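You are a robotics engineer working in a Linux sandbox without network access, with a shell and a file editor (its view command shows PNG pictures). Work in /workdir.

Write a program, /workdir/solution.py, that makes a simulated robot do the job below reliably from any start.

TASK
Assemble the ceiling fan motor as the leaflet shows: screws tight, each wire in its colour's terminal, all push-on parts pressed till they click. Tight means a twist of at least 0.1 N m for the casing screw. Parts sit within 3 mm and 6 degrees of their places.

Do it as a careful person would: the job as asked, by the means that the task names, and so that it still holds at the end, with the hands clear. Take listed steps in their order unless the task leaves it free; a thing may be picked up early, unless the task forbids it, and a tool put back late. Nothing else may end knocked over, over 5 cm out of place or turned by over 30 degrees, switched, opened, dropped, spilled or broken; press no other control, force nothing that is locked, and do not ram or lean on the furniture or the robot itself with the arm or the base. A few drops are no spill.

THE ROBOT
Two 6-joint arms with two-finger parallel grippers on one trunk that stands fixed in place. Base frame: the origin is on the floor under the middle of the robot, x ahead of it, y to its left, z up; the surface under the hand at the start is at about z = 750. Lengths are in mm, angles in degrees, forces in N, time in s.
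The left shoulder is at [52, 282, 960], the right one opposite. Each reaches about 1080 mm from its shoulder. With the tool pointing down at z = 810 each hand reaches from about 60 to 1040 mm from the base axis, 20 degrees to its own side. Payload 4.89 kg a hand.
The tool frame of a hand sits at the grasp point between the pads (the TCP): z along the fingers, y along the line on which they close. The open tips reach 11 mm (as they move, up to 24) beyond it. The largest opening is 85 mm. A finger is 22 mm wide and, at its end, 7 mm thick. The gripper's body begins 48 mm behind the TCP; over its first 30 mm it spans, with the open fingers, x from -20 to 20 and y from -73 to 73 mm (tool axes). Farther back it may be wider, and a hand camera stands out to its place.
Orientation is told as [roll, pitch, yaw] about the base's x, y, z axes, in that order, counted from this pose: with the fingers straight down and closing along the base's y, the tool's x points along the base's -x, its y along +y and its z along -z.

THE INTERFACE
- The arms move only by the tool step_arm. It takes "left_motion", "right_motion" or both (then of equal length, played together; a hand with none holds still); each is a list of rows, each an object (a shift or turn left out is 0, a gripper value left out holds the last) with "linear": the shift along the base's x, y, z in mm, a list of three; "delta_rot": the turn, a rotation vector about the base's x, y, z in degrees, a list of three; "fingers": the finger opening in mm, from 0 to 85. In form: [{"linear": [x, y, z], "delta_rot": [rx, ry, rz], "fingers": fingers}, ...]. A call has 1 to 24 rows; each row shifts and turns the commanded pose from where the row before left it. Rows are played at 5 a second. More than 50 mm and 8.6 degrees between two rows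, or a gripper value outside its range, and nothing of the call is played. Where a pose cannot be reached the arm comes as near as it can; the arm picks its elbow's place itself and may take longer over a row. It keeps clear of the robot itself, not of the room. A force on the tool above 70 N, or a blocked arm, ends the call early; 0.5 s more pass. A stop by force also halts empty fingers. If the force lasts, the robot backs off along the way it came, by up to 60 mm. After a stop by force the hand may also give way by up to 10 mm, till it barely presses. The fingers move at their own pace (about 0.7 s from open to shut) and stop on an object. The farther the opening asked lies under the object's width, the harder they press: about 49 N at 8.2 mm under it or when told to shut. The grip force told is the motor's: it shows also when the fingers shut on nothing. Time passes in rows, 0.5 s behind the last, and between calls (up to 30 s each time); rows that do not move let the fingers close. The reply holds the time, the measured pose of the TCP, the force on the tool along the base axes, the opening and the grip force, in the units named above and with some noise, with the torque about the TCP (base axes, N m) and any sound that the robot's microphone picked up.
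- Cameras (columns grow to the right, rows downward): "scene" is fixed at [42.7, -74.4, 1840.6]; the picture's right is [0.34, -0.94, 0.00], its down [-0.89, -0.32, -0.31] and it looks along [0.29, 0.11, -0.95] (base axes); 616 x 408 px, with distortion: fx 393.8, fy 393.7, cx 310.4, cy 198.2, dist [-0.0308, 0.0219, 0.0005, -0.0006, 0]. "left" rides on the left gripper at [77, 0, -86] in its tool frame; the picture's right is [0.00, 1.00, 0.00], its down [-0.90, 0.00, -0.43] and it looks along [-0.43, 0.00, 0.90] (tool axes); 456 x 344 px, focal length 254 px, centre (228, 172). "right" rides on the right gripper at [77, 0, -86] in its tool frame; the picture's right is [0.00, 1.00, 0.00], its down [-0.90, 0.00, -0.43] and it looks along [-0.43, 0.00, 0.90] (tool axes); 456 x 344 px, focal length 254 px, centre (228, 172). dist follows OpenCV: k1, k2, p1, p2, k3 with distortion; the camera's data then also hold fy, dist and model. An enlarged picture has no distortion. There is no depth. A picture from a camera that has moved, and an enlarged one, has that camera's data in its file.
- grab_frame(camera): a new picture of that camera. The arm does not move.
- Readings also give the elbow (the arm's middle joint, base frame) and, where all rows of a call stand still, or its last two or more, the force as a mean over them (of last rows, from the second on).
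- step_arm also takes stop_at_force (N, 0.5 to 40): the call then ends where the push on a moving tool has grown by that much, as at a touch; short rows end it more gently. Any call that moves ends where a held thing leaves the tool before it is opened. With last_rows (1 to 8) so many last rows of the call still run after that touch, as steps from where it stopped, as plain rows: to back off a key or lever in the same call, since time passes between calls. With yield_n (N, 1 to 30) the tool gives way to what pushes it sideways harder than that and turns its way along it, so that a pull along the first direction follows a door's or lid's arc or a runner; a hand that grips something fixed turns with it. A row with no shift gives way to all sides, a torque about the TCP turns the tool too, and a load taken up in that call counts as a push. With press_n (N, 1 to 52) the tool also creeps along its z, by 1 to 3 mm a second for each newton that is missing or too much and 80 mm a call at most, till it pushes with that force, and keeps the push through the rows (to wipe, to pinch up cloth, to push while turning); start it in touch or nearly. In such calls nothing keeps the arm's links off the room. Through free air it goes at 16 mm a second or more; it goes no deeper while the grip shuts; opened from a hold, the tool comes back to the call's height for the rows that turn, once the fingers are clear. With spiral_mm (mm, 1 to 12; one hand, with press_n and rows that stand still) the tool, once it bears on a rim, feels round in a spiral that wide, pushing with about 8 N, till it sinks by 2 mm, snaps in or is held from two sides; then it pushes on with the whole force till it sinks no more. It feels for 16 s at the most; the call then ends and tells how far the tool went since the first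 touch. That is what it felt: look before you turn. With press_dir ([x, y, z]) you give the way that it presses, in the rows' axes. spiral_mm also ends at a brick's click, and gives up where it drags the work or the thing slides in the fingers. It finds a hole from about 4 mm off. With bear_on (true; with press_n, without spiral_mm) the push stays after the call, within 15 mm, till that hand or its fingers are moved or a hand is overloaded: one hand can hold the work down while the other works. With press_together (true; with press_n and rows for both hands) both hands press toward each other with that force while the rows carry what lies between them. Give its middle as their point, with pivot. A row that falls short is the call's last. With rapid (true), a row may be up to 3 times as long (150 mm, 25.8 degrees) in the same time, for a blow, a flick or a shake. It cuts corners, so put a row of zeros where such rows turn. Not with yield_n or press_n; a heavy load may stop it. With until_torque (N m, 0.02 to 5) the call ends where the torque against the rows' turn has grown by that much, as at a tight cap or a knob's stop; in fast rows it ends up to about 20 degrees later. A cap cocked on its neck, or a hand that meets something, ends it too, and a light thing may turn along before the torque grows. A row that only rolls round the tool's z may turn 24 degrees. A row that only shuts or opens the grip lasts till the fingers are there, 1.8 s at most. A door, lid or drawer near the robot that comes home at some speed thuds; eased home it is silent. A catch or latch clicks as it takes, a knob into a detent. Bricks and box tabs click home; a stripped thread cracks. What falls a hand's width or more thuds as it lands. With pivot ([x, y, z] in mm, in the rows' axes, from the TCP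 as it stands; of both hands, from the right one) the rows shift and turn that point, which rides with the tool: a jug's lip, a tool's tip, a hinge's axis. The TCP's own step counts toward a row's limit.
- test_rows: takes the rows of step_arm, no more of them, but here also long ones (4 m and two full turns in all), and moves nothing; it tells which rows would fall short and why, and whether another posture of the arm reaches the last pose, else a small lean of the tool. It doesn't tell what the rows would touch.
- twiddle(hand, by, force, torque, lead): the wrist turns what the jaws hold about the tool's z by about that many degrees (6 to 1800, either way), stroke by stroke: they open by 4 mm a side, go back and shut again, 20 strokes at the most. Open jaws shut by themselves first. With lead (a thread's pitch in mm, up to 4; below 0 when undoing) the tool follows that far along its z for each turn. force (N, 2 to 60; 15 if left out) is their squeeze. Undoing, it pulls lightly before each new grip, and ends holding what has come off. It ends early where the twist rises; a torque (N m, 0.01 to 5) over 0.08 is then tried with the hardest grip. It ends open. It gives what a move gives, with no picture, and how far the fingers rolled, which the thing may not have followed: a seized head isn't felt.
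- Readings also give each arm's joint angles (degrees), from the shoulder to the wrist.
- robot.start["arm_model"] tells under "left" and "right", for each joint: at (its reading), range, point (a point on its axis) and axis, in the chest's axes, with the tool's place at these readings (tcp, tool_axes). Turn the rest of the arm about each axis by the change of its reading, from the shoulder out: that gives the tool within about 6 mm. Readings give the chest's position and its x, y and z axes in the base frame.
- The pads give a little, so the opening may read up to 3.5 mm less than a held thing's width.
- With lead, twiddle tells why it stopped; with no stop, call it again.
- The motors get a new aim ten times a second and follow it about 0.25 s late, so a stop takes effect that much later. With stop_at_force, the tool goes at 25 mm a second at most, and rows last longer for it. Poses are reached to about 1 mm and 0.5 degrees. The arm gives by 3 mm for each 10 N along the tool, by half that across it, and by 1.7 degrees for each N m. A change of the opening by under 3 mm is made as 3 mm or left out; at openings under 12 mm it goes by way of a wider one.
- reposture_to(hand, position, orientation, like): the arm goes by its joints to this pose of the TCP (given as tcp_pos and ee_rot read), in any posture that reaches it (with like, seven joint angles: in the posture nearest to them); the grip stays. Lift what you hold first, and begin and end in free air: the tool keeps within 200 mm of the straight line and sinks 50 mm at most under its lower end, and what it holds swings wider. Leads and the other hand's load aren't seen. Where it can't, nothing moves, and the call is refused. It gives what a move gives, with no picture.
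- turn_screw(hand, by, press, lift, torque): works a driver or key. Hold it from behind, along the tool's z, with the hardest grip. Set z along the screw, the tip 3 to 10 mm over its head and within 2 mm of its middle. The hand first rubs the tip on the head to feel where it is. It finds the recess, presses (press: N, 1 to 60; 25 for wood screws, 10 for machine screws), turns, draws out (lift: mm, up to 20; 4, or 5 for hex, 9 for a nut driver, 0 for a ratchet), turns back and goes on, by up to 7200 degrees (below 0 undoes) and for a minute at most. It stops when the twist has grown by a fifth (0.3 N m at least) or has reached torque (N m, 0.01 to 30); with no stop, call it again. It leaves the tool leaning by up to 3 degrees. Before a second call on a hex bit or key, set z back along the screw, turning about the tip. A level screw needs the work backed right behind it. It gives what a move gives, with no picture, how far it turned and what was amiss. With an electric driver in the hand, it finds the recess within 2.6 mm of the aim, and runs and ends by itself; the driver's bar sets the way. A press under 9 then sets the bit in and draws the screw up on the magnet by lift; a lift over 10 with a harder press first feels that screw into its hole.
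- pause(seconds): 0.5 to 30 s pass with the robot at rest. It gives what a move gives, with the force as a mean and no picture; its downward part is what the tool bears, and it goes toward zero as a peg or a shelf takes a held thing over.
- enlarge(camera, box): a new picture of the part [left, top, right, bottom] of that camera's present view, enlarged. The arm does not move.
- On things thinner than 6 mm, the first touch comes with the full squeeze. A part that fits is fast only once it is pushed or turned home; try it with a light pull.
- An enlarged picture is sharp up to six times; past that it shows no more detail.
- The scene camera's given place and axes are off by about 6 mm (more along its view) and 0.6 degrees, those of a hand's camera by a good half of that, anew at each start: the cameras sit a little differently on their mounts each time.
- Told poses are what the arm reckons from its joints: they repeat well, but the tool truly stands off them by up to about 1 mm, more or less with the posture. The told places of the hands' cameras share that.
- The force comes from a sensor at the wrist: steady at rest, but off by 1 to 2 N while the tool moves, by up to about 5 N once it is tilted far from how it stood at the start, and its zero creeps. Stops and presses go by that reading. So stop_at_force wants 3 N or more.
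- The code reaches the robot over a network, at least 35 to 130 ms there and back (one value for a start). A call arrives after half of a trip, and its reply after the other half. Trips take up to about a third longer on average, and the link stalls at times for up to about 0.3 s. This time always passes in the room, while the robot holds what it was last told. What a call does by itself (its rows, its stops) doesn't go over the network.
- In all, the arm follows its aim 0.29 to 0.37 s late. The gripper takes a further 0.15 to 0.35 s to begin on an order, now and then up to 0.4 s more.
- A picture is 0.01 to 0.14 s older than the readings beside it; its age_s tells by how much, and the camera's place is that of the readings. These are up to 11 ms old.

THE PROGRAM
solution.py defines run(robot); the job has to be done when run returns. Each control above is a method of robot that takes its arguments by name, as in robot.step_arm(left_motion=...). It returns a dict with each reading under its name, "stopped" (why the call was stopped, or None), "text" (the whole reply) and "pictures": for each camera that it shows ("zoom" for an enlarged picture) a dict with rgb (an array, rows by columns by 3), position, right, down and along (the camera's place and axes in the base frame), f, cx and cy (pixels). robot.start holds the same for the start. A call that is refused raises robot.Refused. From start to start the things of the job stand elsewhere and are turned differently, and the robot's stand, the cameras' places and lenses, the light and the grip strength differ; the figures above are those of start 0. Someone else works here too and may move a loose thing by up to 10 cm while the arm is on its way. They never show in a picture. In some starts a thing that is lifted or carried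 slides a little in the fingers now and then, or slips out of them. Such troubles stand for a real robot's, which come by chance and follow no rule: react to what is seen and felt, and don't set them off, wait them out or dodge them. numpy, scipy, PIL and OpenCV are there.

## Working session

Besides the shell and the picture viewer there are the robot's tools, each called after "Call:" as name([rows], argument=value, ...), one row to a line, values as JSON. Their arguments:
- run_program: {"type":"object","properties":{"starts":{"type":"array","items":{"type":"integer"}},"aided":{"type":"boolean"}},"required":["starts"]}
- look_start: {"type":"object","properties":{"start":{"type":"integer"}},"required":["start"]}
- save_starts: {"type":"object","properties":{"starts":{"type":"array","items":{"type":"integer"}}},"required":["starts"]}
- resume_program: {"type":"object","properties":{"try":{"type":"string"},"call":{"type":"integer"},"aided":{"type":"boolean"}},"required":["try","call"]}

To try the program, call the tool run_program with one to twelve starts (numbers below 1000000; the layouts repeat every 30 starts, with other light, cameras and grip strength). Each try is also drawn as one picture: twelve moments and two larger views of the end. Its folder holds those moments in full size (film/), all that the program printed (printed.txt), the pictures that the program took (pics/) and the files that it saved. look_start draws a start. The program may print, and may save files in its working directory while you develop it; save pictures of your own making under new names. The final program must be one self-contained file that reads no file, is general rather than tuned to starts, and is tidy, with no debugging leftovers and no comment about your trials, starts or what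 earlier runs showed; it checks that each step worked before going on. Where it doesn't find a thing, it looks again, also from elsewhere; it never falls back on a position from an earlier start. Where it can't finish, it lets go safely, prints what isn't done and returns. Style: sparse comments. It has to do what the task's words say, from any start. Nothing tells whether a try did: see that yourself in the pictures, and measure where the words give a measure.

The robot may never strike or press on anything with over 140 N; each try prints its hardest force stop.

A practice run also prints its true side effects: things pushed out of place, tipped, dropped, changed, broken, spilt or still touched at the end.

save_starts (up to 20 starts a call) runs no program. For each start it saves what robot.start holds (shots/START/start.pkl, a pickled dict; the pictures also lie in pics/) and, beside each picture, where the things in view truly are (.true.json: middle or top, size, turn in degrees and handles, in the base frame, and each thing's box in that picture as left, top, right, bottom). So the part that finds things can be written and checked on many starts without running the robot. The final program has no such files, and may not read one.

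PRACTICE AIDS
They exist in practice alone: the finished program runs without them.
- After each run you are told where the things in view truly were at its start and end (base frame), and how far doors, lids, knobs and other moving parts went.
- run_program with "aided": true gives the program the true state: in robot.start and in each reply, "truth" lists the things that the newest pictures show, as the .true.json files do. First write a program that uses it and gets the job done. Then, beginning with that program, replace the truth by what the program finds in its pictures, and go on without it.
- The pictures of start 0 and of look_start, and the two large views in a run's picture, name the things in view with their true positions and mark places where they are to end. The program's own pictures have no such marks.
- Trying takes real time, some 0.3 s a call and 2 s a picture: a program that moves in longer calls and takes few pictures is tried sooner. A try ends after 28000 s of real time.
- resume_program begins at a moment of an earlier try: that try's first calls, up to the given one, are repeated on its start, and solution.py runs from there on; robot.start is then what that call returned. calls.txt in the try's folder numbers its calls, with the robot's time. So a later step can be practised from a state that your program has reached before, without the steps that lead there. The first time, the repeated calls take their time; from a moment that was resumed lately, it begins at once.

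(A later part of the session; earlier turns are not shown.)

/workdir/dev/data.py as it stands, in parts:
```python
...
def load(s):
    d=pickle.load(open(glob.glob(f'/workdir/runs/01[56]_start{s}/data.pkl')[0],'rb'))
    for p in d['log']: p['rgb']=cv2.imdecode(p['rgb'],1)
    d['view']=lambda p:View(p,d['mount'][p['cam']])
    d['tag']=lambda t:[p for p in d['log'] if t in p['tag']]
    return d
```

```bash
cd /workdir && cat dev/work.py; cat dev/util.py dev/vv.py dev/data.py dev/t5.py dev/t6.py
```

```text
class Worker:
    """Finds, fetches and carries the things on the bench."""

    def __init__(self, robot):
        self.link = Link(robot)
        self.left, self.right = self.arms = Arm(self.link, "left"), Arm(self.link, "right")
        self.bench = self.casing = None
        self.leads = {}

    def other(self, arm):
        return self.right if arm is self.left else self.left

    def settle_in(self):
        self.park(self.right)
        seat = calibrate(self.left, find_casing(self.left))
        views = self.views_over(self.left, seat, 1)
        self.park(self.left)
        self.right.offset = seat - calibrate(self.right, seat)
        self.right.aim.at += self.right.offset
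        views += self.views_over(self.right, seat, -1)
        close = []
        for slant in (12, 30):
            self.right.move(viewpoint(seat, 290, slant=slant), rest=2)
            close.append(self.right.close_up(seat, 235))
        self.casing, score = identify(LOWER_CASING, close, seat, seat[2] - SEAT_HEIGHT, 5)
        note("casing", self.casing, score, seat, self.right.offset)
        self.bench = Bench(self.casing)
        self.take_stock(PARTS, views)

    def park(self, arm):
        rest = Pose([600, 400 * arm.sign, 1380], tool())
        if np.linalg.norm(arm.aim.at - rest.at) > 5:
            arm.move(arm.aim.shifted(max(0, 1050 - arm.aim.at[2]) * UP), rest, fingers=None if arm.load else 85)

    def overview(self, arm, point):
        arm.move(arm.aim.shifted(max(0, 1000 - arm.aim.at[2]) * UP), viewpoint(point, 380, lean=-14, slant=14),
                 fingers=85, rest=1)
        return [arm.picture()] + [arm.enlarged(vec(column, 114), 92) for column in (114, 342)]

    def views_over(self, arm, centre, side, shift=(0, 0)):
        return [view for x in (55, -150) for view in self.overview(arm, centre + [x + shift[0], 220 * side + shift[1], -11])]

    def take_stock(self, parts, views):
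        for part in parts:
            sharp = [view for view in views if part.extent > 45 or view.f > 300]
            places = spot(part, sharp, self.bench.board, self.bench.cylinders())
            note("spot", part.name, [(self.bench.board.local(p.at)[:2].round(), round(s, 2)) for p, s in places[:6]])
            self.leads[part] = [Thing(part, pose) for pose, _ in places[:8 if part is SCREW else 3]]
            self.bench.things += [thing for thing, (_, score) in zip(self.leads[part], places[:3 if part is SCREW else 1])
                                  if score > 0.3]

    def skin(self, arm, opening):
        return np.vstack([gripper_skin(opening)] + ([arm.load.skin()] if arm.load else []))

    def travel(self, arm, goal, fingers=None, margin=15.0, rest=0):
        """Goes to the goal, or as low over it as is safe, keeping just clear of all that stands on the way."""
        skin = np.vstack([self.skin(arm, opening) for opening in {arm.opening, fingers or arm.opening}])
        path = [Pose(arm.aim.at, arm.aim.axes), *stages(arm.aim, goal, 30)]
        heights = [pose.at[2] + self.bench.rise(placed(skin, pose), margin) for pose in path]
        heights = np.minimum(np.maximum.accumulate(heights), np.maximum.accumulate(heights[::-1])[::-1])
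        lifted = [Pose([*pose.at[:2], max(heights[max(i - 1, 0):i + 2])], pose.axes) for i, pose in enumerate(path)]
        if fingers is not None and lifted[0].at[2] > arm.aim.at[2] + 1:
            arm.move(lifted[0])
        if not arm.move(*lifted, Pose([*goal.at[:2], heights[-1]], goal.axes), fingers=fingers, rest=rest):
            self.check_load(arm)
            raise Trouble(f"the {arm.side} arm was stopped on its way")
        if flat(arm.pose.at - goal.at) > 4:
            raise Trouble(f"the {arm.side} arm fell short")

    def check_load(self, arm):
        if arm.load and arm.opening < 0.4 * arm.held_width:
            thing, arm.load = arm.load, None
            self.leads[thing.part].insert(0, Thing(thing.part, arm.pose @ thing.pose))
            raise Trouble(f"the {thing.part.name} slipped out")

    def can_do(self, arm, *hands):
        """Whether the arm gets to these poses from above, and up and away again."""
        overhead = [Pose([*hand.at[:2], self.bench.board.at[2] + 230], hand.axes) for hand in (hands[0], hands[-1])]
        return all(self.bench.clears_wall(arm, hand) for hand in hands) and arm.reaches(overhead[0], *hands, overhead[1])

    def arms_for(self, point, first=None):
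        first = first or (self.left if self.bench.board.local(point)[1] > 0 else self.right)
        for arm in (first, self.other(first)):
            if flat(point - vec(60, 420 * arm.sign, 0)) > 255:
                self.park(self.other(arm))
                yield arm

    @staticmethod
    def viewpoints(point, size, yaw):
        return [viewpoint(point, max(175, 1.25 * size), yaw, slant=slant) for slant in ((3, 25) if size < 120 else (12, 30))]

    def two_views(self, arm, point, size, yaw=0.0):
        views = []
        for goal in self.viewpoints(point, size, yaw):
            self.travel(arm, goal, fingers=85, rest=2)
            views.append(arm.close_up(point, size))
        return views

    def inspect(self, thing, first=None):
        """Looks closely at where the thing is thought to be; returns the arm that saw it there."""
        part, size = thing.part, 2.1 * thing.part.extent + 28
        for arm in self.arms_for(thing.middle, first):
            for yaw in (0, 45, -45, 90, -90, 135, -135, 165, -165):
                if self.can_do(arm, *self.viewpoints(thing.middle, size, yaw), Pose(thing.middle + 25 * UP, tool(yaw))):
                    views = self.two_views(arm, thing.middle, size, yaw)
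                    pose, score = identify(part, views, thing.pose.at, self.bench.ground(thing.middle), 12 + 0.1 * size)
                    note("inspect", part.name, arm.side, yaw, pose, score, views=views, part=part)
                    if score < 0.48:
                        return None
                    thing.pose = pose
                    return arm
        return None

    def forget(self, thing):
        self.bench.things = [other for other in self.bench.things if other is not thing]

    def find(self, part):
        for shift in ((0, 0), (40, 50), (-30, -50), None):
            while self.leads[part]:
                thing = self.leads[part].pop(0)
                arm = self.inspect(thing)
                self.forget(thing)
                if arm:
                    self.bench.things.append(thing)
                    return arm, thing
            if shift:
                views = []
                for arm in self.arms:
                    self.park(self.other(arm))
                    views += self.views_over(arm, self.casing.at, arm.sign, shift)
                self.take_stock([part], views)
        raise Stuck(f"the {part.name} is not to be found")

    def choose(self, thing, looker, suits):
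        options = [grasp for grasp in grasps(thing, self.bench) if suits(grasp)]
        for final in (True, False):
            for arm in self.arms_for(thing.middle, looker):
                tried = []
                for grasp in options:
                    yaw = swing_and_yaw(grasp.hand.axes)[1]
                    if grasp.final == final and all(abs(yaw - other) > 20 for other in tried):
                        if self.can_do(arm, grasp.hand):
                            return arm, grasp
                        tried.append(yaw)
        raise Trouble(f"there is no way to grip the {thing.part.name}")

    def pick(self, arm, thing, grasp):
        name, hand = thing.part.name, grasp.hand
        note("pick", name, arm.side, hand, grasp.width, grasp.opening, grasp.cost)
        clear = 8 + max(top[2] for top, _ in outline(thing.part, thing.pose)) - hand.point(0, 0, 24.4)[2]
        self.travel(arm, hand.shifted(-clear * hand.axis), fingers=grasp.opening, margin=8)
        arm.move(hand.shifted(-clear * hand.axis), pace=20)
        if arm.touch(hand.at - arm.aim.at):
            short = (hand.at - arm.pose.at) @ hand.axis
            arm.move(arm.aim.shifted(-hand.axis * (0.8 if short < 2.5 else clear)))
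            if short >= 2.5:
                self.leads[thing.part].insert(0, thing)
                raise Trouble(f"a finger met something beside the {name}")
        arm.grip(0)
        arm.move(rest=1)
        if abs(arm.opening + 1.5 - grasp.width) > 3 + 0.1 * grasp.width:
            arm.grip(grasp.opening)
            self.leads[thing.part].insert(0, thing)
            raise Trouble(f"the fingers missed the {name}")
        self.forget(thing)
        closing = arm.pose.inverse() @ thing.pose
        arm.load, arm.held_width = Thing(thing.part, closing), arm.opening
        arm.move(arm.aim.shifted(25 * UP), pace=6)
        self.check_load(arm)

    def fetch(self, part, suits=lambda grasp: True):
        """Returns the arm that now holds the part."""
        for _ in range(3):
            looker, thing = self.find(part)
            arm, grasp = self.choose(thing, looker, suits)
            self.pick(arm, thing, grasp)
            if grasp.final:
                return arm
            self.lay_down(arm)
        raise Trouble(f"the {part.name} offers no good grip")

    def release(self, arm, play=8.0):
        thing = Thing(arm.load.part, arm.pose @ arm.load.pose)
        arm.load = None
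        arm.grip(min(85, max(12.5, arm.opening + play)))
        self.bench.things.append(thing)
        return thing

    def lay_down(self, arm, spot=None, yaw=None):
        spot = self.bench.free_spot(arm.sign, arm.load.part.extent + 45) if spot is None else spot
        thing = Thing(arm.load.part, arm.aim @ arm.load.pose)
        axes = tool(yaw if yaw is not None else arm.yaw)
        if yaw is None and thing.pose.tilt > 20:
            axes = tool(wrap(arm.yaw - bearing(thing.pose.axis) + 90, 180))
        hand = Pose(spot - axes @ arm.load.middle, axes)
        hand.at[2] += spot[2] - placed(self.skin(arm, arm.opening), hand)[:, 2].min()
        self.travel(arm, hand)
        if arm.touch((hand.at[2] - 12 - arm.aim.at[2]) * UP):
            arm.move(arm.aim.shifted(0.6 * UP))
        self.check_load(arm)
        self.leads[thing.part].insert(0, self.release(arm))
        arm.move(arm.aim.shifted((arm.load_depth if False else 30) * UP), pace=10)

    def look_in_hand(self, arm):
        """Corrects the held thing's pose in the tool from the hand's camera."""
        part, held = arm.load.part, arm.load.pose
        view = arm.close_up(arm.pose.point(*arm.load.middle), 2.1 * part.extent + 15).rebase(arm.pose)
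        normal = unit(view.eye - held.at)
        found, score = search(part, held, view, 9, 0.3 + part.extent / 110, normal=normal)
        slide = view.eye + (found.at - view.eye) * (held.at[0] - view.eye[0]) / (found.at[0] - view.eye[0])
        start = Pose(slide if np.linalg.norm(found.at - held.at) > 1.5 else found.at, held.axes)
        reaches = np.array([2.0, 1.2, 0.7, 0.5]) * (0.6 + part.extent / 70)
        pose, share = fit_pose(part.shape, start, [view], (1, 1, 1.5, 2, 2, 2 if part.period else 0.01), reaches)
        note("in hand", part.name, held, found, score, pose, share, views=[view], part=part)
        if share > 0.4:
            arm.load.pose = pose

    def hand_over(self, giver):
        """The other hand takes the held thing by its top end; returns that arm."""
        taker, part, held = self.other(giver), giver.load.part, giver.load.pose
        place = self.bench.free_spot(-1 if part is not SCREW else giver.sign) + 140 * UP
        axis = unit([0, taker.sign, 1])
        axes = turn([45 * taker.sign, 0, 0]) @ tool(90 * taker.sign * -np.sign(held.axis[0]))
        axes = turn_onto(axes @ held.axis, axis) @ axes
        self.travel(giver, Pose(place - axes @ held.point(0, 0, part.top), axes), rest=1)
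        self.look_in_hand(giver)
        pose = giver.pose @ giver.load.pose
        hand = Pose(pose.point(0, 0, part.top - part.depth + tip_reach(part.width)), turn_onto(UP, pose.axis) @ tool())
        note("handover", pose, hand)
        taker.move(hand.shifted((part.depth + 150) * pose.axis), hand.shifted((part.depth + 15) * pose.axis),
                   fingers=part.width + 12, rest=2)
        note("taker", views=[taker.close_up(pose.point(0, 0, part.top), 70 + part.extent)], part=part, pose=pose)
        if taker.touch(hand.at - taker.aim.at) or np.linalg.norm(taker.pose.at - hand.at) > 2.5:
            raise Trouble("the hands did not meet")
        taker.grip(0)
        taker.move(rest=1)
        note("taken", views=[taker.close_up(pose.point(0, 0, part.top), 70 + part.extent)], part=part, pose=pose)
        if abs(taker.opening + 1.5 - part.width) > 2 + 0.1 * part.width:
            raise Trouble("the other hand missed")
        giver.load = None
        giver.grip(max(14, giver.opening + 12))
        taker.load, taker.held_width = Thing(part, Pose([0, 0, tip_reach(part.width) - part.depth + part.top], DOWNWARD)), taker.opening
        giver.move(giver.aim.shifted(-70 * giver.aim.axis), pace=15)
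        self.park(giver)
        self.check_load(taker)
        return taker
import glob,json,os,sys,numpy as np,cv2
from PIL import Image, ImageDraw
def pics(run):
    d=glob.glob(f'/workdir/runs/{int(run):03d}_*')[0]
    fs=sorted(glob.glob(d+'/pics/*.png'),key=lambda f:int(f.split('/')[-1].split('_')[0]))
    out={}
    for f in fs:
        j=f[:-4]+'.json'
        if not os.path.exists(j): continue
        p=json.load(open(j)); p['rgb']=np.array(Image.open(f).convert('RGB'))
        n=f.split('/')[-1][:-4]
        out[n if n.startswith('000') else int(n.split('_')[0])]=p
    return out
def draw(view,edges=None,s=1,col=(0,255,0),text=None):
    im=cv2.resize(np.clip(view.rgb,0,255).astype(np.uint8),None,fx=s,fy=s,interpolation=cv2.INTER_CUBIC)
    if edges is not None:
        for u,v in view.project(np.asarray(edges)[:,:3]):
            x,y=int(round((u+.5)*s-.5)),int(round((v+.5)*s-.5))
            if 0<=x<im.shape[1]-1 and 0<=y<im.shape[0]-1: im[y:y+2,x:x+2]=col
    if text: cv2.putText(im,text,(3,12),0,0.42,(255,255,0),1)
    return im
def sheet(ims,cols,out='/workdir/m.png',s=1):
    ims=[np.clip(i,0,255).astype(np.uint8) for i in ims]
    ims=[np.dstack([i]*3) if i.ndim==2 else i for i in ims]
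    w=max(i.shape[1] for i in ims);h=max(i.shape[0] for i in ims)
    M=np.zeros((h*((len(ims)+cols-1)//cols),w*cols,3),np.uint8)
    for k,i in enumerate(ims): M[(k//cols)*h:(k//cols)*h+i.shape[0],(k%cols)*w:(k%cols)*w+i.shape[1]]=i
    if s!=1: M=cv2.resize(M,None,fx=s,fy=s,interpolation=cv2.INTER_AREA)
    Image.fromarray(M).save(out)
np.set_printoptions(precision=2,suppress=True,linewidth=200)
import sys,glob
from PIL import Image
# vv.py RUN_START first last [cols scale]
r,s=sys.argv[1].split('_'); d=f'/workdir/runs/{int(r):03d}_start{s}'
fs=[f for f in sorted(glob.glob(d+'/v*.jpg')) if int(sys.argv[2])<=int(f.split('/')[-1][1:5])<=int(sys.argv[3])]
cols=int(sys.argv[4]) if len(sys.argv)>4 else 4; sc=float(sys.argv[5]) if len(sys.argv)>5 else 1
ims=[Image.open(f) for f in fs]; w,h=int(457*sc),int(345*sc)
M=Image.new('RGB',(w*cols,h*((len(ims)+cols-1)//cols)))
for k,i in enumerate(ims): M.paste(i.resize((w,h),Image.LANCZOS),((k%cols)*w,(k//cols)*h))
M.save('/workdir/m.png'); print(len(ims))
import pickle,glob,cv2,sys
exec(open('/workdir/dev/util.py').read())
for f in ('core','parts'): exec(open(f'/workdir/dev/{f}.py').read())
def load(s):
    d=pickle.load(open(glob.glob(f'/workdir/runs/01[56]_start{s}/data.pkl')[0],'rb'))
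    for p in d['log']: p['rgb']=cv2.imdecode(p['rgb'],1)
    d['view']=lambda p:View(p,d['mount'][p['cam']])
    d['tag']=lambda t:[p for p in d['log'] if t in p['tag']]
    return d
exec(open('/workdir/dev/data.py').read())
import time
cv2.setNumThreads(1)
NAME={'red bearing':'red-sealed','blue bearing':'blue-sealed','upper casing':'upper','screw':'casing screw','rubber cap':'shaft cap'}
def key(p): return NAME.get(p.name,p.name)
for s in map(int,sys.argv[1:]):
    d=load(s); views=[d['view'](p) for p in d['tag']('survey')]; board=Pose(d['seats']['left']-11*UP); barred=[(board.at+31*UP,96)]+[(board.point(*(106*heading(a)+k*heading(a+90)+12*UP)),9) for a in (60,180,300) for k in (-11,0,11)]; out=[]
    for part in PARTS:
        t0=time.time()
        tr=[vec(*t['centre']) for t in d['T'] if key(part) in t['name']]
        if part is DRIVER: tr=[d['seats']['left']+[-35,-405,0]]
        ways=postures(part) if part in (SCREW,SPACER,CAPACITOR) else part.rests if part is DRIVER else postures(part)[:1]
        pl=spot(part,views+[d['view'](p) for p in d['tag']('find')] if part.extent>45 else views,board,barred)
        good=[(i,sc) for i,(p,sc) in enumerate(pl) if any(flat(p.at-q)<17 for q in tr)]
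        bad=[(sc,(p.at-board.at)[:2].round(),round(p.tilt)) for i,(p,sc) in enumerate(pl) if not any(flat(p.at-q)<17 for q in tr)]
        out.append(f"{part.name} "+','.join(f'#{i} {sc:.2f}' for i,sc in good)+''.join(f' /{b[0]:.2f}{b[1]}{b[2]}' for b in bad[:4 if part is SCREW else 1])+f' {time.time()-t0:.0f}s')
        if pl and part is not SCREW: barred+=[(at,r) for at,r in outline(part,pl[0][0])]
    print(s,' | '.join(out),flush=True)
exec(open('/workdir/dev/geo.py').read())
import time
cv2.setNumThreads(1)
NAME={'red bearing':'red-sealed','blue bearing':'blue-sealed','upper casing':'upper','screw':'casing screw','rubber cap':'shaft cap'}
def key(p): return NAME.get(p.name,p.name)
rng=np.random.default_rng(0)
for part in PARTS:
    if not any(part.name.endswith(a) for a in sys.argv[1:]): continue
    print(part.name); ims=[]
    for s,t,views in pairs(key(part)):
        t0=time.time(); b=D[s]['seats']['left'][2]-11
        near=vec(*t['centre'])+np.append(rng.normal(0,3,2),0)
        p,sh=identify(part,views,near,b,12); t1=time.time()
        mid=p.point(0,0,(part.top-part.foot)/2)
        cov=[v.sample(v.mask(part.colour),v.project(p.edges(part.flesh)[:,:3])).mean() for v in views]
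        sc=[search(part,p,v,1,0.35+part.extent/70)[1] for v in views]
        print(f"  s{s} share {sh:.2f} d{(mid-t['centre']).round(1)} tilt {p.tilt:.1f} ({t['tilt']}) brg {bearing(p.axis):.0f} cov {np.round(cov,1)} sc {np.round(sc,2)} {t1-t0:.1f}s",flush=True)
        ims+=[draw(v,p.edges(part.shape(p.local(v.eye))),text=f'{s}') for v in views]
    if ims: sheet(ims,6,f'/tmp/{part.name.replace(" ","_")}.png',0.7)
```

```bash
cd /workdir && ls; ls runs/017_start0 | head -30; for s in 0 1; do echo == $s; grep -v '^  [0-9]' runs/017_start$s/log.txt | cut -c1-220 | head -50; done
```

```text
dev
m.png
m2.png
mont.py
pics
runs
shots
solution.py
start0
zm.py
calls.txt
d0078.pkl
d0084.pkl
d0194.pkl
d0195.pkl
film
film.png
log.txt
pics
printed.txt
solution.py
state0054.txt
v0078_0.jpg
v0078_1.jpg
v0084_0.jpg
v0084_1.jpg
v0194_0.jpg
v0195_0.jpg
== 0
#54 t61 casing <463.6,109.5,773.9 t0.4 b-13 y-0.2> 0.84 [464.1,110.0,773.4] [-0.2,-0.2,0.2]
#54 t61 spot blue bearing (([-151.0,276.0] 0.97))
#54 t61 spot red bearing (([-151.0,347.0] 0.93) ([-24.0,-410.0] 0.39) ([55.0,-416.0] 0.38))
#54 t61 spot terminal holder (([-187.0,-65.0] 0.77) ([-236.0,-101.0] 0.30))
#54 t61 spot upper casing (([45.0,350.0] 0.59))
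#54 t61 spot stator (([-122.0,-215.0] 0.42))
#54 t61 spot screwdriver (([-35.0,-405.0] 0.52) ([70.0,-420.0] 0.34))
#54 t61 spot rotor (([62.0,-216.0] 0.97))
#54 t61 spot stop collar (([139.0,-392.0] 0.63) ([-204.0,312.0] 0.37) ([-177.0,-355.0] 0.35) ([-154.0,-378.0] 0.30) ([-206.0,-56.0] 0.29))
#54 t61 spot capacitor (([-168.0,-365.0] 0.81) ([-151.0,160.0] 0.62) ([-215.0,-12.0] 0.43) ([-227.0,175.0] 0.29) ([-210.0,302.0] 0.27) ([-226.0,-208.0] 0.25))
#54 t61 spot spacer (([-200.0,307.0] 0.87) ([-210.0,-182.0] 0.36) ([-210.0,-32.0] 0.35) ([-107.0,246.0] 0.35) ([24.0,176.0] 0.34) ([32.0,149.0] 0.33))
#54 t61 spot rubber cap (([-152.0,154.0] 0.46) ([-243.0,-232.0] 0.43) ([-231.0,174.0] 0.41) ([-214.0,-44.0] 0.37) ([-240.0,147.0] 0.33) ([-231.0,-174.0] 0.31))
#54 t61 spot red wire (([10.0,-330.0] 0.58) ([-9.0,-394.0] 0.44))
#54 t61 spot blue wire (([-79.0,-331.0] 0.61))
#54 t61 spot black wire (([-233.0,27.0] 0.58) ([-232.0,121.0] 0.57) ([-233.0,-158.0] 0.57) ([-235.0,382.0] 0.52) ([-233.0,166.0] 0.52) ([-205.0,-24.0] 0.50))
#54 t61 spot screw (([-113.0,247.0] 0.58) ([-235.0,-142.0] 0.41) ([-225.0,-180.0] 0.40) ([25.0,155.0] 0.39) ([-234.0,67.0] 0.38) ([-220.0,-38.0] 0.37))
#54 t61 CHECKPOINT settled
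#78 t101 inspect red bearing right 0 <439.9,-294.2,787.8 t1.9 b-12 y-0.0> 0.20
   truth red-sealed bearing [314,455,775] z[770,780] tilt 0 yaw -90
#84 t106 inspect red bearing right 0 <517.7,-295.5,791.6 t3.0 b22 y0.0> 0.23
   truth red-sealed bearing [314,455,775] z[770,780] tilt 0 yaw -90
#102 t122 spot red bearing (([-151.0,348.0] 0.93))
#138 t140 spot red bearing (([-152.0,346.0] 0.94))
#174 t159 spot red bearing (([-150.0,348.0] 0.89))
#193 t163 FAILED the red bearing is not to be found
#194 t163 view
#195 t163 view
== 1
#54 t61 casing <414.6,9.9,773.6 t0.4 b-22 y0.0> 0.84 [414.7,10.1,773.0] [1.2,0.2,-0.1]
#54 t61 spot blue bearing (([-150.0,276.0] 0.97))
#54 t61 spot red bearing (([-150.0,347.0] 0.95) ([54.0,-416.0] 0.38) ([-26.0,-409.0] 0.33))
#54 t61 spot terminal holder (([-155.0,-35.0] 0.78) ([-103.0,-65.0] 0.29))
#54 t61 spot upper casing (([57.0,367.0] 0.61))
#54 t61 spot stator (([-111.0,-204.0] 0.46))
#54 t61 spot screwdriver (([-35.0,-402.0] 0.48) ([47.0,-421.0] 0.34))
#54 t61 spot rotor (([61.0,-216.0] 0.98))
#54 t61 spot stop collar (([136.0,-81.0] 0.64) ([-197.0,123.0] 0.33) ([-200.0,-326.0] 0.29) ([-194.0,426.0] 0.21) ([-150.0,157.0] 0.20))
#54 t61 spot capacitor (([-151.0,161.0] 0.61) ([-206.0,133.0] 0.39) ([-200.0,-320.0] 0.35) ([-215.0,-295.0] 0.32) ([-215.0,-221.0] 0.30))
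#54 t61 spot spacer (([-194.0,124.0] 0.91) ([-44.0,416.0] 0.52) ([-199.0,-319.0] 0.41) ([-186.0,70.0] 0.40) ([-196.0,418.0] 0.39) ([-181.0,24.0] 0.31))
#54 t61 spot rubber cap (([-247.0,181.0] 0.38) ([-207.0,-302.0] 0.36) ([29.0,107.0] 0.32) ([-246.0,-184.0] 0.31) ([-242.0,-213.0] 0.27) ([-203.0,144.0] 0.26))
#54 t61 spot red wire (([10.0,-330.0] 0.47) ([-10.0,-395.0] 0.45))
#54 t61 spot blue wire (([-80.0,-330.0] 0.61))
#54 t61 spot black wire (([-245.0,36.0] 0.51) ([-206.0,-245.0] 0.50) ([-234.0,-175.0] 0.48) ([-206.0,-297.0] 0.48) ([-234.0,378.0] 0.44) ([-206.0,180.0] 0.41))
#54 t61 spot screw (([-185.0,62.0] 0.47) ([-210.0,-223.0] 0.44) ([-207.0,-312.0] 0.41) ([-217.0,-329.0] 0.40) ([-129.0,224.0] 0.36) ([-237.0,-204.0] 0.34))
#54 t61 CHECKPOINT settled
#68 t94 inspect red bearing right 0 <468.3,-394.9,792.1 t3.3 b23 y-0.0> 0.22
   truth red-sealed bearing [264,355,775] z[770,780] tilt 0 yaw -90
#74 t98 inspect red bearing right 0 <393.6,-394.0,784.3 t4.2 b-2 y0.0> 0.21
   truth red-sealed bearing [264,355,775] z[770,780] tilt 0 yaw -90
#92 t116 spot red bearing (([-150.0,348.0] 0.95))
#119 t132 spot red bearing (([-151.0,347.0] 0.96))
#146 t150 spot red bearing (([-150.0,349.0] 0.91))
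#155 t150 FAILED the red bearing is not to be found
#156 t150 view
#157 t150 view
```

View /workdir/start0/pics/000_scene.png

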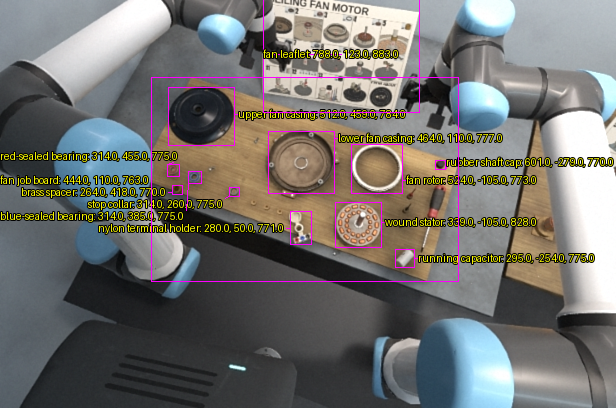

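```bash
cd /workdir && grep '^  [0-9]' runs/017_start0/log.txt | awk '$1>=54 && $1<=78' | cut -c1-230; echo; grep -v '^  [0-9]' runs/017_start5/log.txt | cut -c1-200 | sed -n 17,90p
```

```text
  55 R18  f=85 p[600.3,-400.8,1379.5] r[0.1,-0.1,-0.1] F[-0.2,0.6,-0.1] T[-0.09,-0.03,0.0] op85.2 
  56 test l left hand would fall short: row 8 (row 8: the arm would meet the robot's body; short by 21.0 mm and 0.0 degrees; another posture of the arm reaches th
  57 test l left hand would fall short: row 8 (row 8: the arm would meet the robot's body; short by 21.0 mm and 0.0 degrees; another posture of the arm reaches th
  58 test l left hand would fall short: row 8 (row 8: the arm would meet the robot's body; short by 21.0 mm and 0.0 degrees; another posture of the arm reaches th
  59 test l left hand would fall short: row 8 (row 8: the arm would meet the robot's body; short by 22.0 mm and 0.0 degrees; another posture of the arm reaches th
  60 test l left hand would fall short: row 8 (row 8: the arm would meet the robot's body; short by 22.0 mm and 0.0 degrees; another posture of the arm reaches th
  61 test l left hand would fall short: row 8 (row 8: the arm would meet the robot's body; short by 24.0 mm and 0.0 degrees; another posture of the arm reaches th
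  62 test l left hand would fall short: row 3, 4, 8 (row 3: the arm would meet the robot's body; short by 65.0 mm and 0.0 degrees; another posture of the arm reac
  63 test l left hand would fall short: row 3, 4, 5, 6, 7, 8 (row 3: the arm would meet the robot's body; short by 55.0 mm and 0.0 degrees; another posture of the
  64 test l left hand would fall short: row 2, 3, 4, 5, 6, 7, 8, 9, 10 (row 2: joint 6 at its end (1 is at the shoulder); short by 82.0 mm and 26.0 degrees; anoth
  65 test r right hand would fall short: row 2, 3, 4, 5, 9, 10 (row 2: joint 3 at its end (1 is at the shoulder); short by 90.0 mm and 0.0 degrees; no clear postu
  66 test r right hand would fall short: row 2, 3, 4, 5, 9, 10 (row 2: joint 3 at its end (1 is at the shoulder); short by 151.0 mm and 7.0 degrees; no clear post
  67 test r right hand would fall short: row 9, 10 (row 9: joint 3 at its end (1 is at the shoulder); short by 13.0 mm and 0.0 degrees; no clear posture reaches t
  68 test r right hand would fall short: row 2, 3, 4, 5, 6, 7, 8, 9, 10 (row 2: the arm would meet the other arm; short by 233.0 mm and 20.0 degrees; no clear pos
  69 test r right hand would fall short: row 2, 3, 9, 10 (row 2: the arm would meet the other arm; short by 107.0 mm and 10.0 degrees; no clear posture reaches th
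  70 test r right hand would fall short: row 2, 3, 4, 5, 6, 7, 8, 9, 10 (row 2: the arm would meet the other arm; short by 263.0 mm and 34.0 degrees; no clear pos
  71 test r right hand would fall short: row 2, 3, 4, 5, 6, 7, 8, 9, 10 (row 2: the arm would meet the other arm; short by 188.0 mm and 26.0 degrees; no clear pos
  72 test r right hand would fall short: row 2, 3, 4, 5, 6, 7, 8, 9, 10 (row 2: the arm would meet the other arm; short by 256.0 mm and 42.0 degrees; no clear pos
  73 test r right hand would fall short: row 2, 3, 4, 5, 6, 7, 8, 9, 10 (row 2: joint 6 at its end (1 is at the shoulder); short by 265.0 mm and 44.0 degrees; no 
  75 R22  f=85 p[504.8,-300.6,857.3] r[0.0,-0.1,-0.1] F[-0.4,0.1,0.1] T[-0.03,-0.08,0.01] op85.2 
  77 R6  f=85 p[440.0,-300.8,841.1] r[0.0,-0.1,-0.1] F[0.3,0.4,0.3] T[-0.07,0.02,0.02] op85.2 

#54 t64 CHECKPOINT settled
#60 t101 inspect red bearing left 0 <413.9,405.7,779.8 t0.2 b120 y0.0> 0.98
   truth red-sealed bearing [414,405,775] z[770,780] tilt 0 yaw -90
#61 t101 pick red bearing left <413.8,405.7,798.2 t180.0 b0 y180.0> 32 46 0.00
#69 t115 in hand red bearing <-0.1,0.3,18.6 t179.8 b40 y81.0> <-0.1,0.3,18.6 t179.8 b40 y81.0> 0.87 <0.1,0.3,18.4 t179.7 b-179 y1.4> 0.97
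   truth red-sealed bearing [563,60,806] z[801,812] tilt 0 yaw -90
#71 t120 insert False 1.07
#71 t120 pushed False 1.07
#79 t133 thumb True 0.82 -0.38
#85 t139 measure red bearing <563.7,61.0,778.0 t0.0 b0 y0.0> <564.3,60.8,777.8 t0.2 b8 y-0.0> 0.94
   truth red-sealed bearing [564,60,772] z[767,777] tilt 0 yaw -90
#85 t139 CHECKPOINT red bearing
#91 t150 inspect rotor right 0 <624.7,-154.1,783.5 t0.1 b149 y-0.0> 0.95
   truth fan rotor [624,-155,773] z[762,783] tilt 0 yaw -90
#92 t150 pick rotor right <624.6,-222.7,791.8 t180.0 b0 y180.0> 12.40 26.40 0.00
#100 t165 in hand rotor <-1.7,68.2,7.4 t179.9 b158 y-43.8> <-0.2,66.3,10.0 t179.9 b158 y-43.8> 0.30 <-0.5,67.8,10.9 t177.7 b93 y-173.5> 0.39
   truth fan rotor [561,60,811] z[800,823] tilt 0 yaw -59
#102 t170 insert True 2.47
#104 t173 pushed False 2.17
#110 t181 measure rotor <563.9,60.9,795.5 t0.0 b0 y0.0> <563.2,61.0,795.4 t0.3 b152 y0.0> 0.82
   truth fan rotor [563,60,785] z[774,795] tilt 0 yaw -59
#110 t181 CHECKPOINT rotor
#117 t192 thumb False -0.05 -0.15
#126 t208 thumb False 0.15 0.15
#135 t224 thumb False 0.15 0.15
#141 t231 measure rotor <563.2,61.0,795.4 t0.3 b152 y0.0> <564.5,62.2,795.3 t0.5 b159 y-0.0> 0.82
   truth fan rotor [564,61,785] z[774,795] tilt 0 yaw -59
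#141 t231 CHECKPOINT rotor
#147 t238 inspect stator right 0 <400.7,-164.5,789.3 t10.8 b-160 y-151.0> 0.56
   truth wound stator [394,-167,825] z[750,900] tilt 11 yaw -34
#148 t238 pick stator right <387.2,-169.5,865.0 t169.2 b20 y40.4> 16 30 0.00
#157 t256 in hand stator <-1.1,0.7,75.6 t179.7 b175 y-160.2> <3.2,-0.5,77.5 t179.7 b175 y-160.2> 0.39 <-1.9,0.0,87.1 t179.9 b-26 y156.4> 0.40
   truth wound stator [561,59,863] z[795,931] tilt 5 yaw -34
#159 t261 insert True 14.55
#160 t274 spiral 9.14
#162 t277 after spiral 9.04
#166 t283 pushed False 8.94
#172 t291 measure stator <564.3,60.8,791.8 t0.0 b0 y0.0> <570.2,61.3,793.8 t0.6 b-128 y-0.0> 0.45
   truth wound stator [579,60,832] z[751,913] tilt 16 yaw -33
#172 t291 CHECKPOINT stator
#176 t296 measure shaft <569.5,60.5,891.6 t0.0 b0 y0.0> <568.2,60.2,890.2 t1.2 b-38 y-0.0> 0.32
   truth wound stator [579,60,832] z[751,913] tilt 16 yaw -33
#176 t296 CHECKPOINT shaft
#182 t307 inspect spacer left 0 <370.0,371.7,770.2 t0.5 b-16 y-0.0> 0.84
   truth brass spacer [370,371,770] z[762,779] tilt 0 yaw 14
#183 t307 pick spacer left <370.2,371.6,797.7 t180.0 b0 y180.0> 22.80 36.80 0.00
#191 t322 in hand spacer <-0.2,-0.3,27.7 t179.7 b-176 y9.0> <-0.6,0.1,27.5 t179.7 b-176 y9.0> 0.78 <0.1,0.2,26.9 t179.0 b166 y-27.8> 0.95
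   truth brass spacer [567,60,908] z[900,917] tilt 0 yaw 14
#194 t332 insert True 35.94
#195 t338 spiral 9.75
#196 t340 after spiral 9.75
#196 t340 pushed False 9.75
#202 t346 measure spacer <568.2,60.2,805.6 t0.0 b0 y0.0> <570.2,60.1,790.4 t1.9 b33 y-0.0> 0.30
   truth brass spacer [555,61,815] z[802,827] tilt 17 yaw 13
#202 t346 CHECKPOINT spacer
#208 t353 inspect upper casing left 0 <593.2,366.4,767.3 t0.2 b121 y77.2> 0.85
   truth upper fan casing [594,366,784] z[762,805] tilt 0 yaw 108
#209 t353 pick upper casing left <593.1,366.5,820.7 t180.0 b0 y180.0> 43.50 57.50 0.00
#217 t370 in hand upper casing <0.4,-0.3,52.6 t179.7 b70 y-143.1> <0.3,0.9,52.5 t179.7 b70 y-143.1> 0.55 <-0.1,0.1,52.8 t179.3 b52 y179.9> 0.62
   truth upper fan casing [570,60,920] z[898,942] tilt 0 yaw 149
#219 t376 insert True 73.81
#220 t394 spiral 73.31
#222 t397 after spiral 73.61
#226 t403 pushed False 68.51
#232 t411 measure upper casing <568.2,60.2,797.3 t0.0 b0 y0.2> <567.5,61.5,799.3 t0.7 b-169 y1.1> 0.27
   truth upper fan casing [550,60,857] z[764,950] tilt 36 yaw 160
#232 t411 CHECKPOINT upper casing
#236 t416 measure shaft <568.2,60.2,890.2 t1.2 b-38 y-0.0> <568.0,63.4,895.5 t0.9 b-113 y0.0> 0.12
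   truth wound stator [581,59,832] z[751,913] tilt 17 yaw -32
#236 t416 CHECKPOINT shaft
#241 t422 inspect blue bearing left 0 <414.1,335.7,780.9 t0.3 b112 y0.0> 0.99
   truth blue-sealed bearing [414,335,775] z[770,781] tilt 0 yaw -90
#242 t422 pick blue bearing left <414.1,335.7,799.0 t180.0 b0 y180.0> 35 49 0.00
#250 t434 in hand blue bearing <-0.3,-0.8,18.3 t179.3 b81 y162.4> <-0.5,0.6,18.3 t179.3 b81 y162.4> 0.94 <-0.5,0.4,18.3 t179.7 b107 y-146.1> 0.97
```

```bash
cd /workdir && grep '^  [0-9]' runs/017_start1/log.txt | awk '$1>=54 && $1<=66' | cut -c1-200; python3 -c "
import pickle,json
for s in range(10):
    d=pickle.load(open(f'shots/{s}/start.pkl','rb'))
    print(s,d['chest position'] if 'chest position' in d else [k for k in d])
    if s==0:
        m=d['arm_model']
        print(json.dumps(m)[:2500])
"; cat runs/017_start1/calls.txt | sed -n 54,60p | cut -c1-250
```

```text
  55 test r right hand would fall short: row 9, 10 (row 9: the arm would meet the other arm; short by 14.0 mm and 0.0 degrees; no clear posture reaches the last p
  56 test r right hand would fall short: row 2, 9, 10 (row 2: the arm would meet the other arm; short by 51.0 mm and 5.0 degrees; no clear posture reaches the las
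  57 test r right hand would fall short: row 2, 9, 10 (row 2: the arm would meet the other arm; short by 12.0 mm and 2.0 degrees; no clear posture reaches the las
  58 test r right hand would fall short: row 2, 3, 4, 5, 9, 10 (row 2: the arm would meet the other arm; short by 158.0 mm and 33.0 degrees; no clear posture reac
  59 test r right hand would fall short: row 2, 3, 9, 10 (row 2: the arm would meet the other arm; short by 66.0 mm and 20.0 degrees; no clear posture reaches the
  60 test r right hand would fall short: row 2, 3, 4, 5, 9, 10 (row 2: the arm would meet the other arm; short by 181.0 mm and 59.0 degrees; no clear posture reac
  61 test r right hand would fall short: row 2, 3, 4, 5, 6, 7, 8, 9, 10 (row 2: the arm would meet the other arm; short by 106.0 mm and 43.0 degrees; no clear pos
  62 test r right hand would fall short: row 2, 3, 4, 5, 6, 7, 8, 9, 10 (row 2: the arm would meet the other arm; short by 165.0 mm and 69.0 degrees; no clear pos
  63 test r right hand would fall short: row 2, 3, 4, 5, 6, 7, 8, 9, 10 (row 2: the arm would meet the other arm; short by 138.0 mm and 62.0 degrees; no clear pos
  65 R19  f=85 p[536.1,-405.2,856.6] r[-0.1,0.1,0.1] F[-0.5,0.3,0.5] T[-0.06,-0.05,0.01] op85.3 head pan, tilt: [5.6, 61.9]
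0 [0.1, 0.1, 960.1]
{"left": {"at": [3.34, 11.41, 0.01, 98.44, 109.87, 89.98, 3.34], "range": [[-170.0, 170.0], [-95.0, 112.0], [0.0, 0.0], [2.0, 164.0], [-66.0, 273.0], [-170.0, 170.0], [-175.0, 175.0]], "point": [[60.0, 420.0, 0.0], [51.9, 282.2, 0.0], [51.9, 282.2, 0.0], [143.5, 408.1, 416.6], [511.6, 386.6, 283.5], [504.2, 259.8, 283.5], [604.1, 253.9, 183.5]], "axis": [[0.0, 0.0, -1.0], [0.0583, 0.9983, 0.0], [0.0, 0.0, 0.0], [0.0583, 0.9983, 0.0], [-0.0583, -0.9983, 0.0], [0.9983, -0.0583, 0.0004], [-0.0003, 0.0003, 1.0]], "slides": [false, false, false, false, false, false, false], "tcp": [604.1, 253.9, 41.5], "tool_axes": [[-1.0, 0.0001, -0.0003], [0.0001, 1.0, -0.0003], [0.0003, -0.0003, -1.0]]}, "right": {"at": [13.62, 4.2, 0.0, 91.18, 95.37, 89.99, 13.62], "range": [[-170.0, 170.0], [-95.0, 112.0], [0.0, 0.0], [2.0, 164.0], [-66.0, 273.0], [-170.0, 170.0], [-175.0, 175.0]], "point": [[60.0, -420.0, 0.0], [27.5, -285.9, 0.0], [27.5, -285.9, 0.0], [88.6, -405.9, 423.9], [467.9, -314.0, 387.2], [438.0, -190.5, 387.2], [535.1, -167.0, 287.2]], "axis": [[0.0, 0.0, 1.0], [-0.2355, 0.9719, 0.0], [0.0, 0.0, 0.0], [-0.2355, 0.9719, 0.0], [0.2355, -0.9719, 0.0], [-0.9719, -0.2355, 0.0], [0.0, 0.0001, -1.0]], "slides": [false, false, false, false, false, false, false], "tcp": [535.1, -166.9, 145.1], "tool_axes": [[-1.0, 0.0, 0.0], [0.0, 1.0, 0.0001], [0.0, 0.0001, -1.0]]}}
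1 [-0.1, 0.1, 959.9]
2 [-0.2, -0.0, 959.9]
3 [0.2, -0.0, 960.0]
4 [-0.1, -0.2, 960.0]
5 [0.0, -0.0, 960.1]
6 [0.1, -0.0, 960.0]
7 [0.1, 0.0, 960.1]
8 [0.0, -0.1, 960.2]
9 [0.1, 0.0, 960.0]
54 61.3 s enlarge
55 87.1 s test_rows
56 87.1 s test_rows
57 87.2 s test_rows
58 87.2 s test_rows
59 87.3 s test_rows
60 87.3 s test_rows
```

View /workdir/runs/017_start5/film.png

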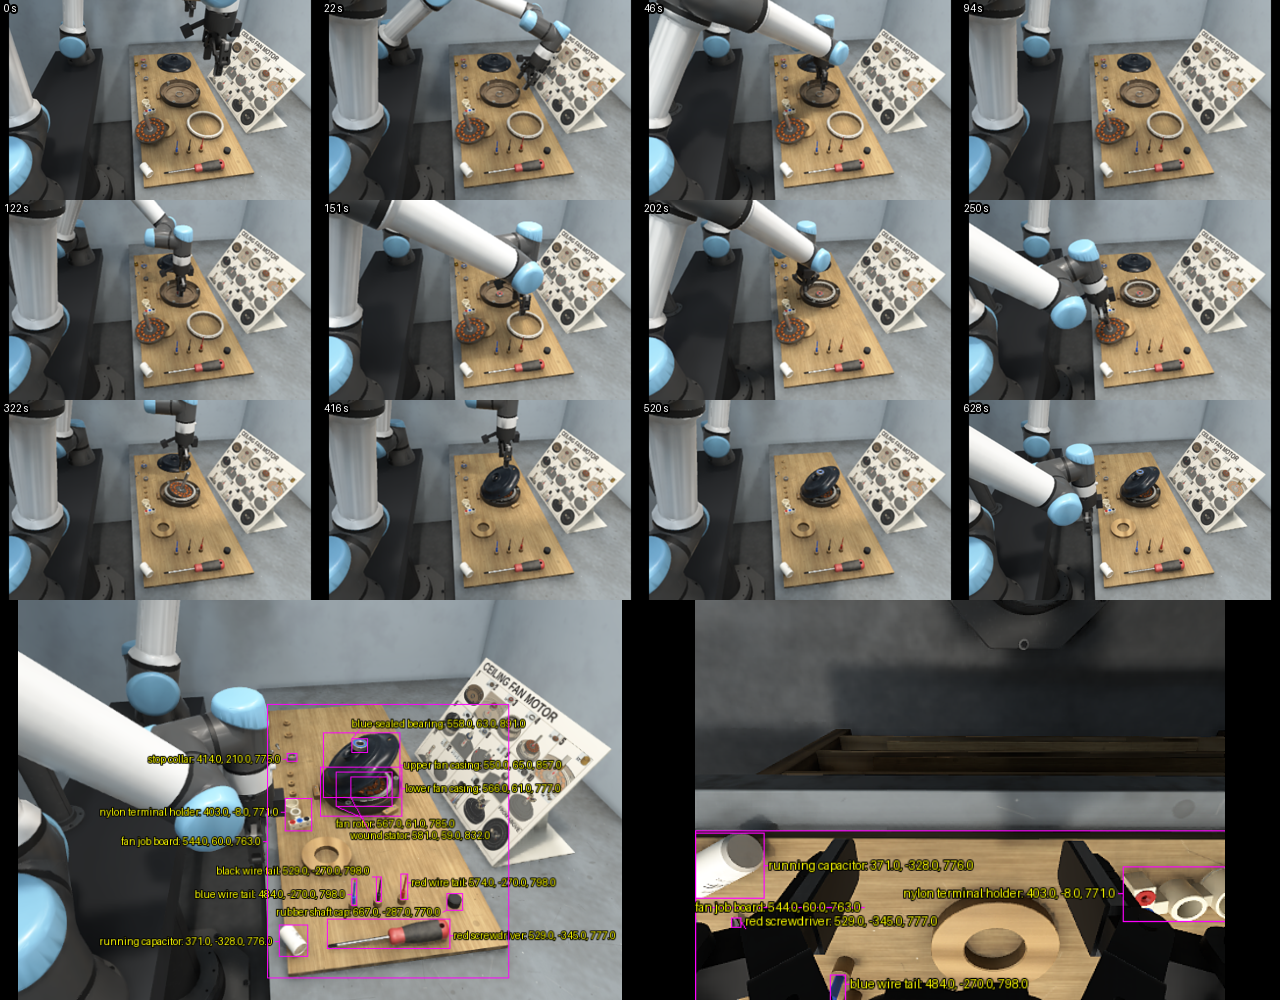

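```bash
cd /workdir && grep '^  [0-9]' runs/017_start5/log.txt | awk '$1>=142 && $1<=168' | cut -c1-260; python3 dev/vv.py 17_5 147 157 3 1; python3 - <<'E'
import json,glob
for s in range(10):
    T=json.load(open(glob.glob(f'/workdir/shots/{s}/pics/*scene*.true.json')[0]))
    T=T if isinstance(T,list) else T.get('things',T)
    c=[t for t in T if 'lower' in t['name']][0]['centre']
    for t in T:
        if 'stator' in t['name']: print(s,[a-b for a,b in zip(t['centre'][:2],c[:2])],t['centre'][2],t['foot_top_z'],t['tilt'])
E
```

```text
  143 R1  p[523.7,60.7,908.0] r[-0.1,0.0,0.0] F[-0.1,-0.2,0.0] T[0.11,-0.02,-0.01] op85.0 
  144 R12  f=85 p[409.3,-167.9,1017.5] r[-0.1,0.0,0.0] F[-0.5,0.3,0.2] T[0.01,-0.05,0.0] op85.0 
  146 R7  f=85 p[324.6,-167.7,984.7] r[-0.1,0.0,0.0] F[-0.1,-0.4,0.8] T[0.12,-0.02,0.01] op85.0 
  149 R4  f=30 p[376.7,-172.6,917.1] r[3.7,-10.4,-0.3] F[-0.2,0.2,-0.6] T[0.02,-0.07,0.0] op30.1 
  150 R1  p[376.7,-172.4,914.2] r[3.8,-10.4,-0.4] F[0.2,0.1,-0.7] T[0.04,0.0,0.0] op30.1 
  151 R24 stop_at_force=5.0 p[383.8,-170.4,868.0] r[3.8,-10.4,-0.4] F[-0.6,0.3,0.1] T[0.0,-0.1,0.01] op30.1 
  152 R3 stop_at_force=5.0 p[384.9,-169.5,862.2] r[3.8,-10.4,-0.4] F[-1.1,0.7,0.0] T[-0.07,-0.16,-0.03] op30.1 
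  153 R1  f=0 p[384.7,-170.0,862.2] r[3.8,-10.4,-0.4] F[-1.0,0.6,-0.3] T[0.12,-0.09,0.03] op15.7 
  154 R1  p[384.6,-170.1,862.2] r[3.8,-10.4,-0.4] F[-0.8,0.6,-0.3] T[0.13,-0.08,0.01] op15.7 
  155 R5  p[385.2,-169.9,887.4] r[3.7,-10.2,-0.3] F[-0.4,-0.6,-12.0] T[0.06,0.02,-0.01] op15.7 
  156 R12  p[560.1,60.1,900.9] r[0.0,-0.3,-0.2] F[-0.2,0.0,-10.9] T[0.03,-0.04,-0.01] op15.7 
  158 R2  p[560.3,60.1,901.1] r[0.0,-0.3,-0.2] F[0.0,0.1,-10.9] T[0.01,-0.05,0.0] op15.7 
  159 R18 stop_at_force=8 p[560.0,60.5,880.9] r[0.1,-0.4,-0.1] F[0.6,0.6,-9.5] T[0.08,-0.17,0.04] op15.7 TOUCH
  160 R3 press_n=12 spiral_mm=4 p[565.6,63.2,875.5] r[-0.3,0.2,2.2] F[0.2,0.3,-7.3] T[0.07,-0.11,0.03] op15.7 the right tool went since the first touch: [4.9, 2.5, -5.0] stopped in row 3 (right hand): it sank and bears again, or is held from two sides; the com
  161 R5 press_n=2 p[565.6,63.1,875.5] r[-0.2,0.2,2.2] F[-0.5,-0.2,-9.2] T[0.04,-0.09,-0.01] op15.7 
  162 R6 stop_at_force=8 p[565.8,63.0,875.4] r[-0.2,0.2,2.2] F[0.0,-0.1,-7.3] T[0.11,-0.13,0.0] op15.7 TOUCH
  163 R4 press_n=15 p[566.1,63.0,875.4] r[-0.3,0.1,2.2] F[0.3,-1.2,3.0] T[-0.03,-0.11,0.0] op15.7 
  164 R4 press_n=28 p[568.3,63.5,874.8] r[-0.4,-0.2,2.2] F[1.7,-3.1,15.8] T[-0.09,-0.05,0.01] op15.7 
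  165 R4 press_n=38 p[569.1,63.3,874.4] r[-0.2,-0.7,2.2] F[4.2,-3.3,26.0] T[-0.08,-0.12,0.02] op15.7 
  166 R4 press_n=2 p[565.5,63.1,875.3] r[-0.3,0.1,2.2] F[1.1,0.1,-8.6] T[0.07,-0.07,0.01] op15.7 
  167 R1  f=24 p[565.5,63.1,875.4] r[-0.3,0.2,2.2] F[0.1,0.3,0.0] T[0.02,0.02,0.0] op24.5 
  168 R2  p[565.5,63.2,927.4] r[-0.3,0.1,2.2] F[-0.7,-0.6,0.1] T[0.13,-0.08,-0.02] op24.5 
3
0 [-125.0, -215.0] 828.0 [768.0, 889.0] 0Traceback (most recent call last):
  File "<stdin>", line 5, in <module>
IndexError: list index out of range
```

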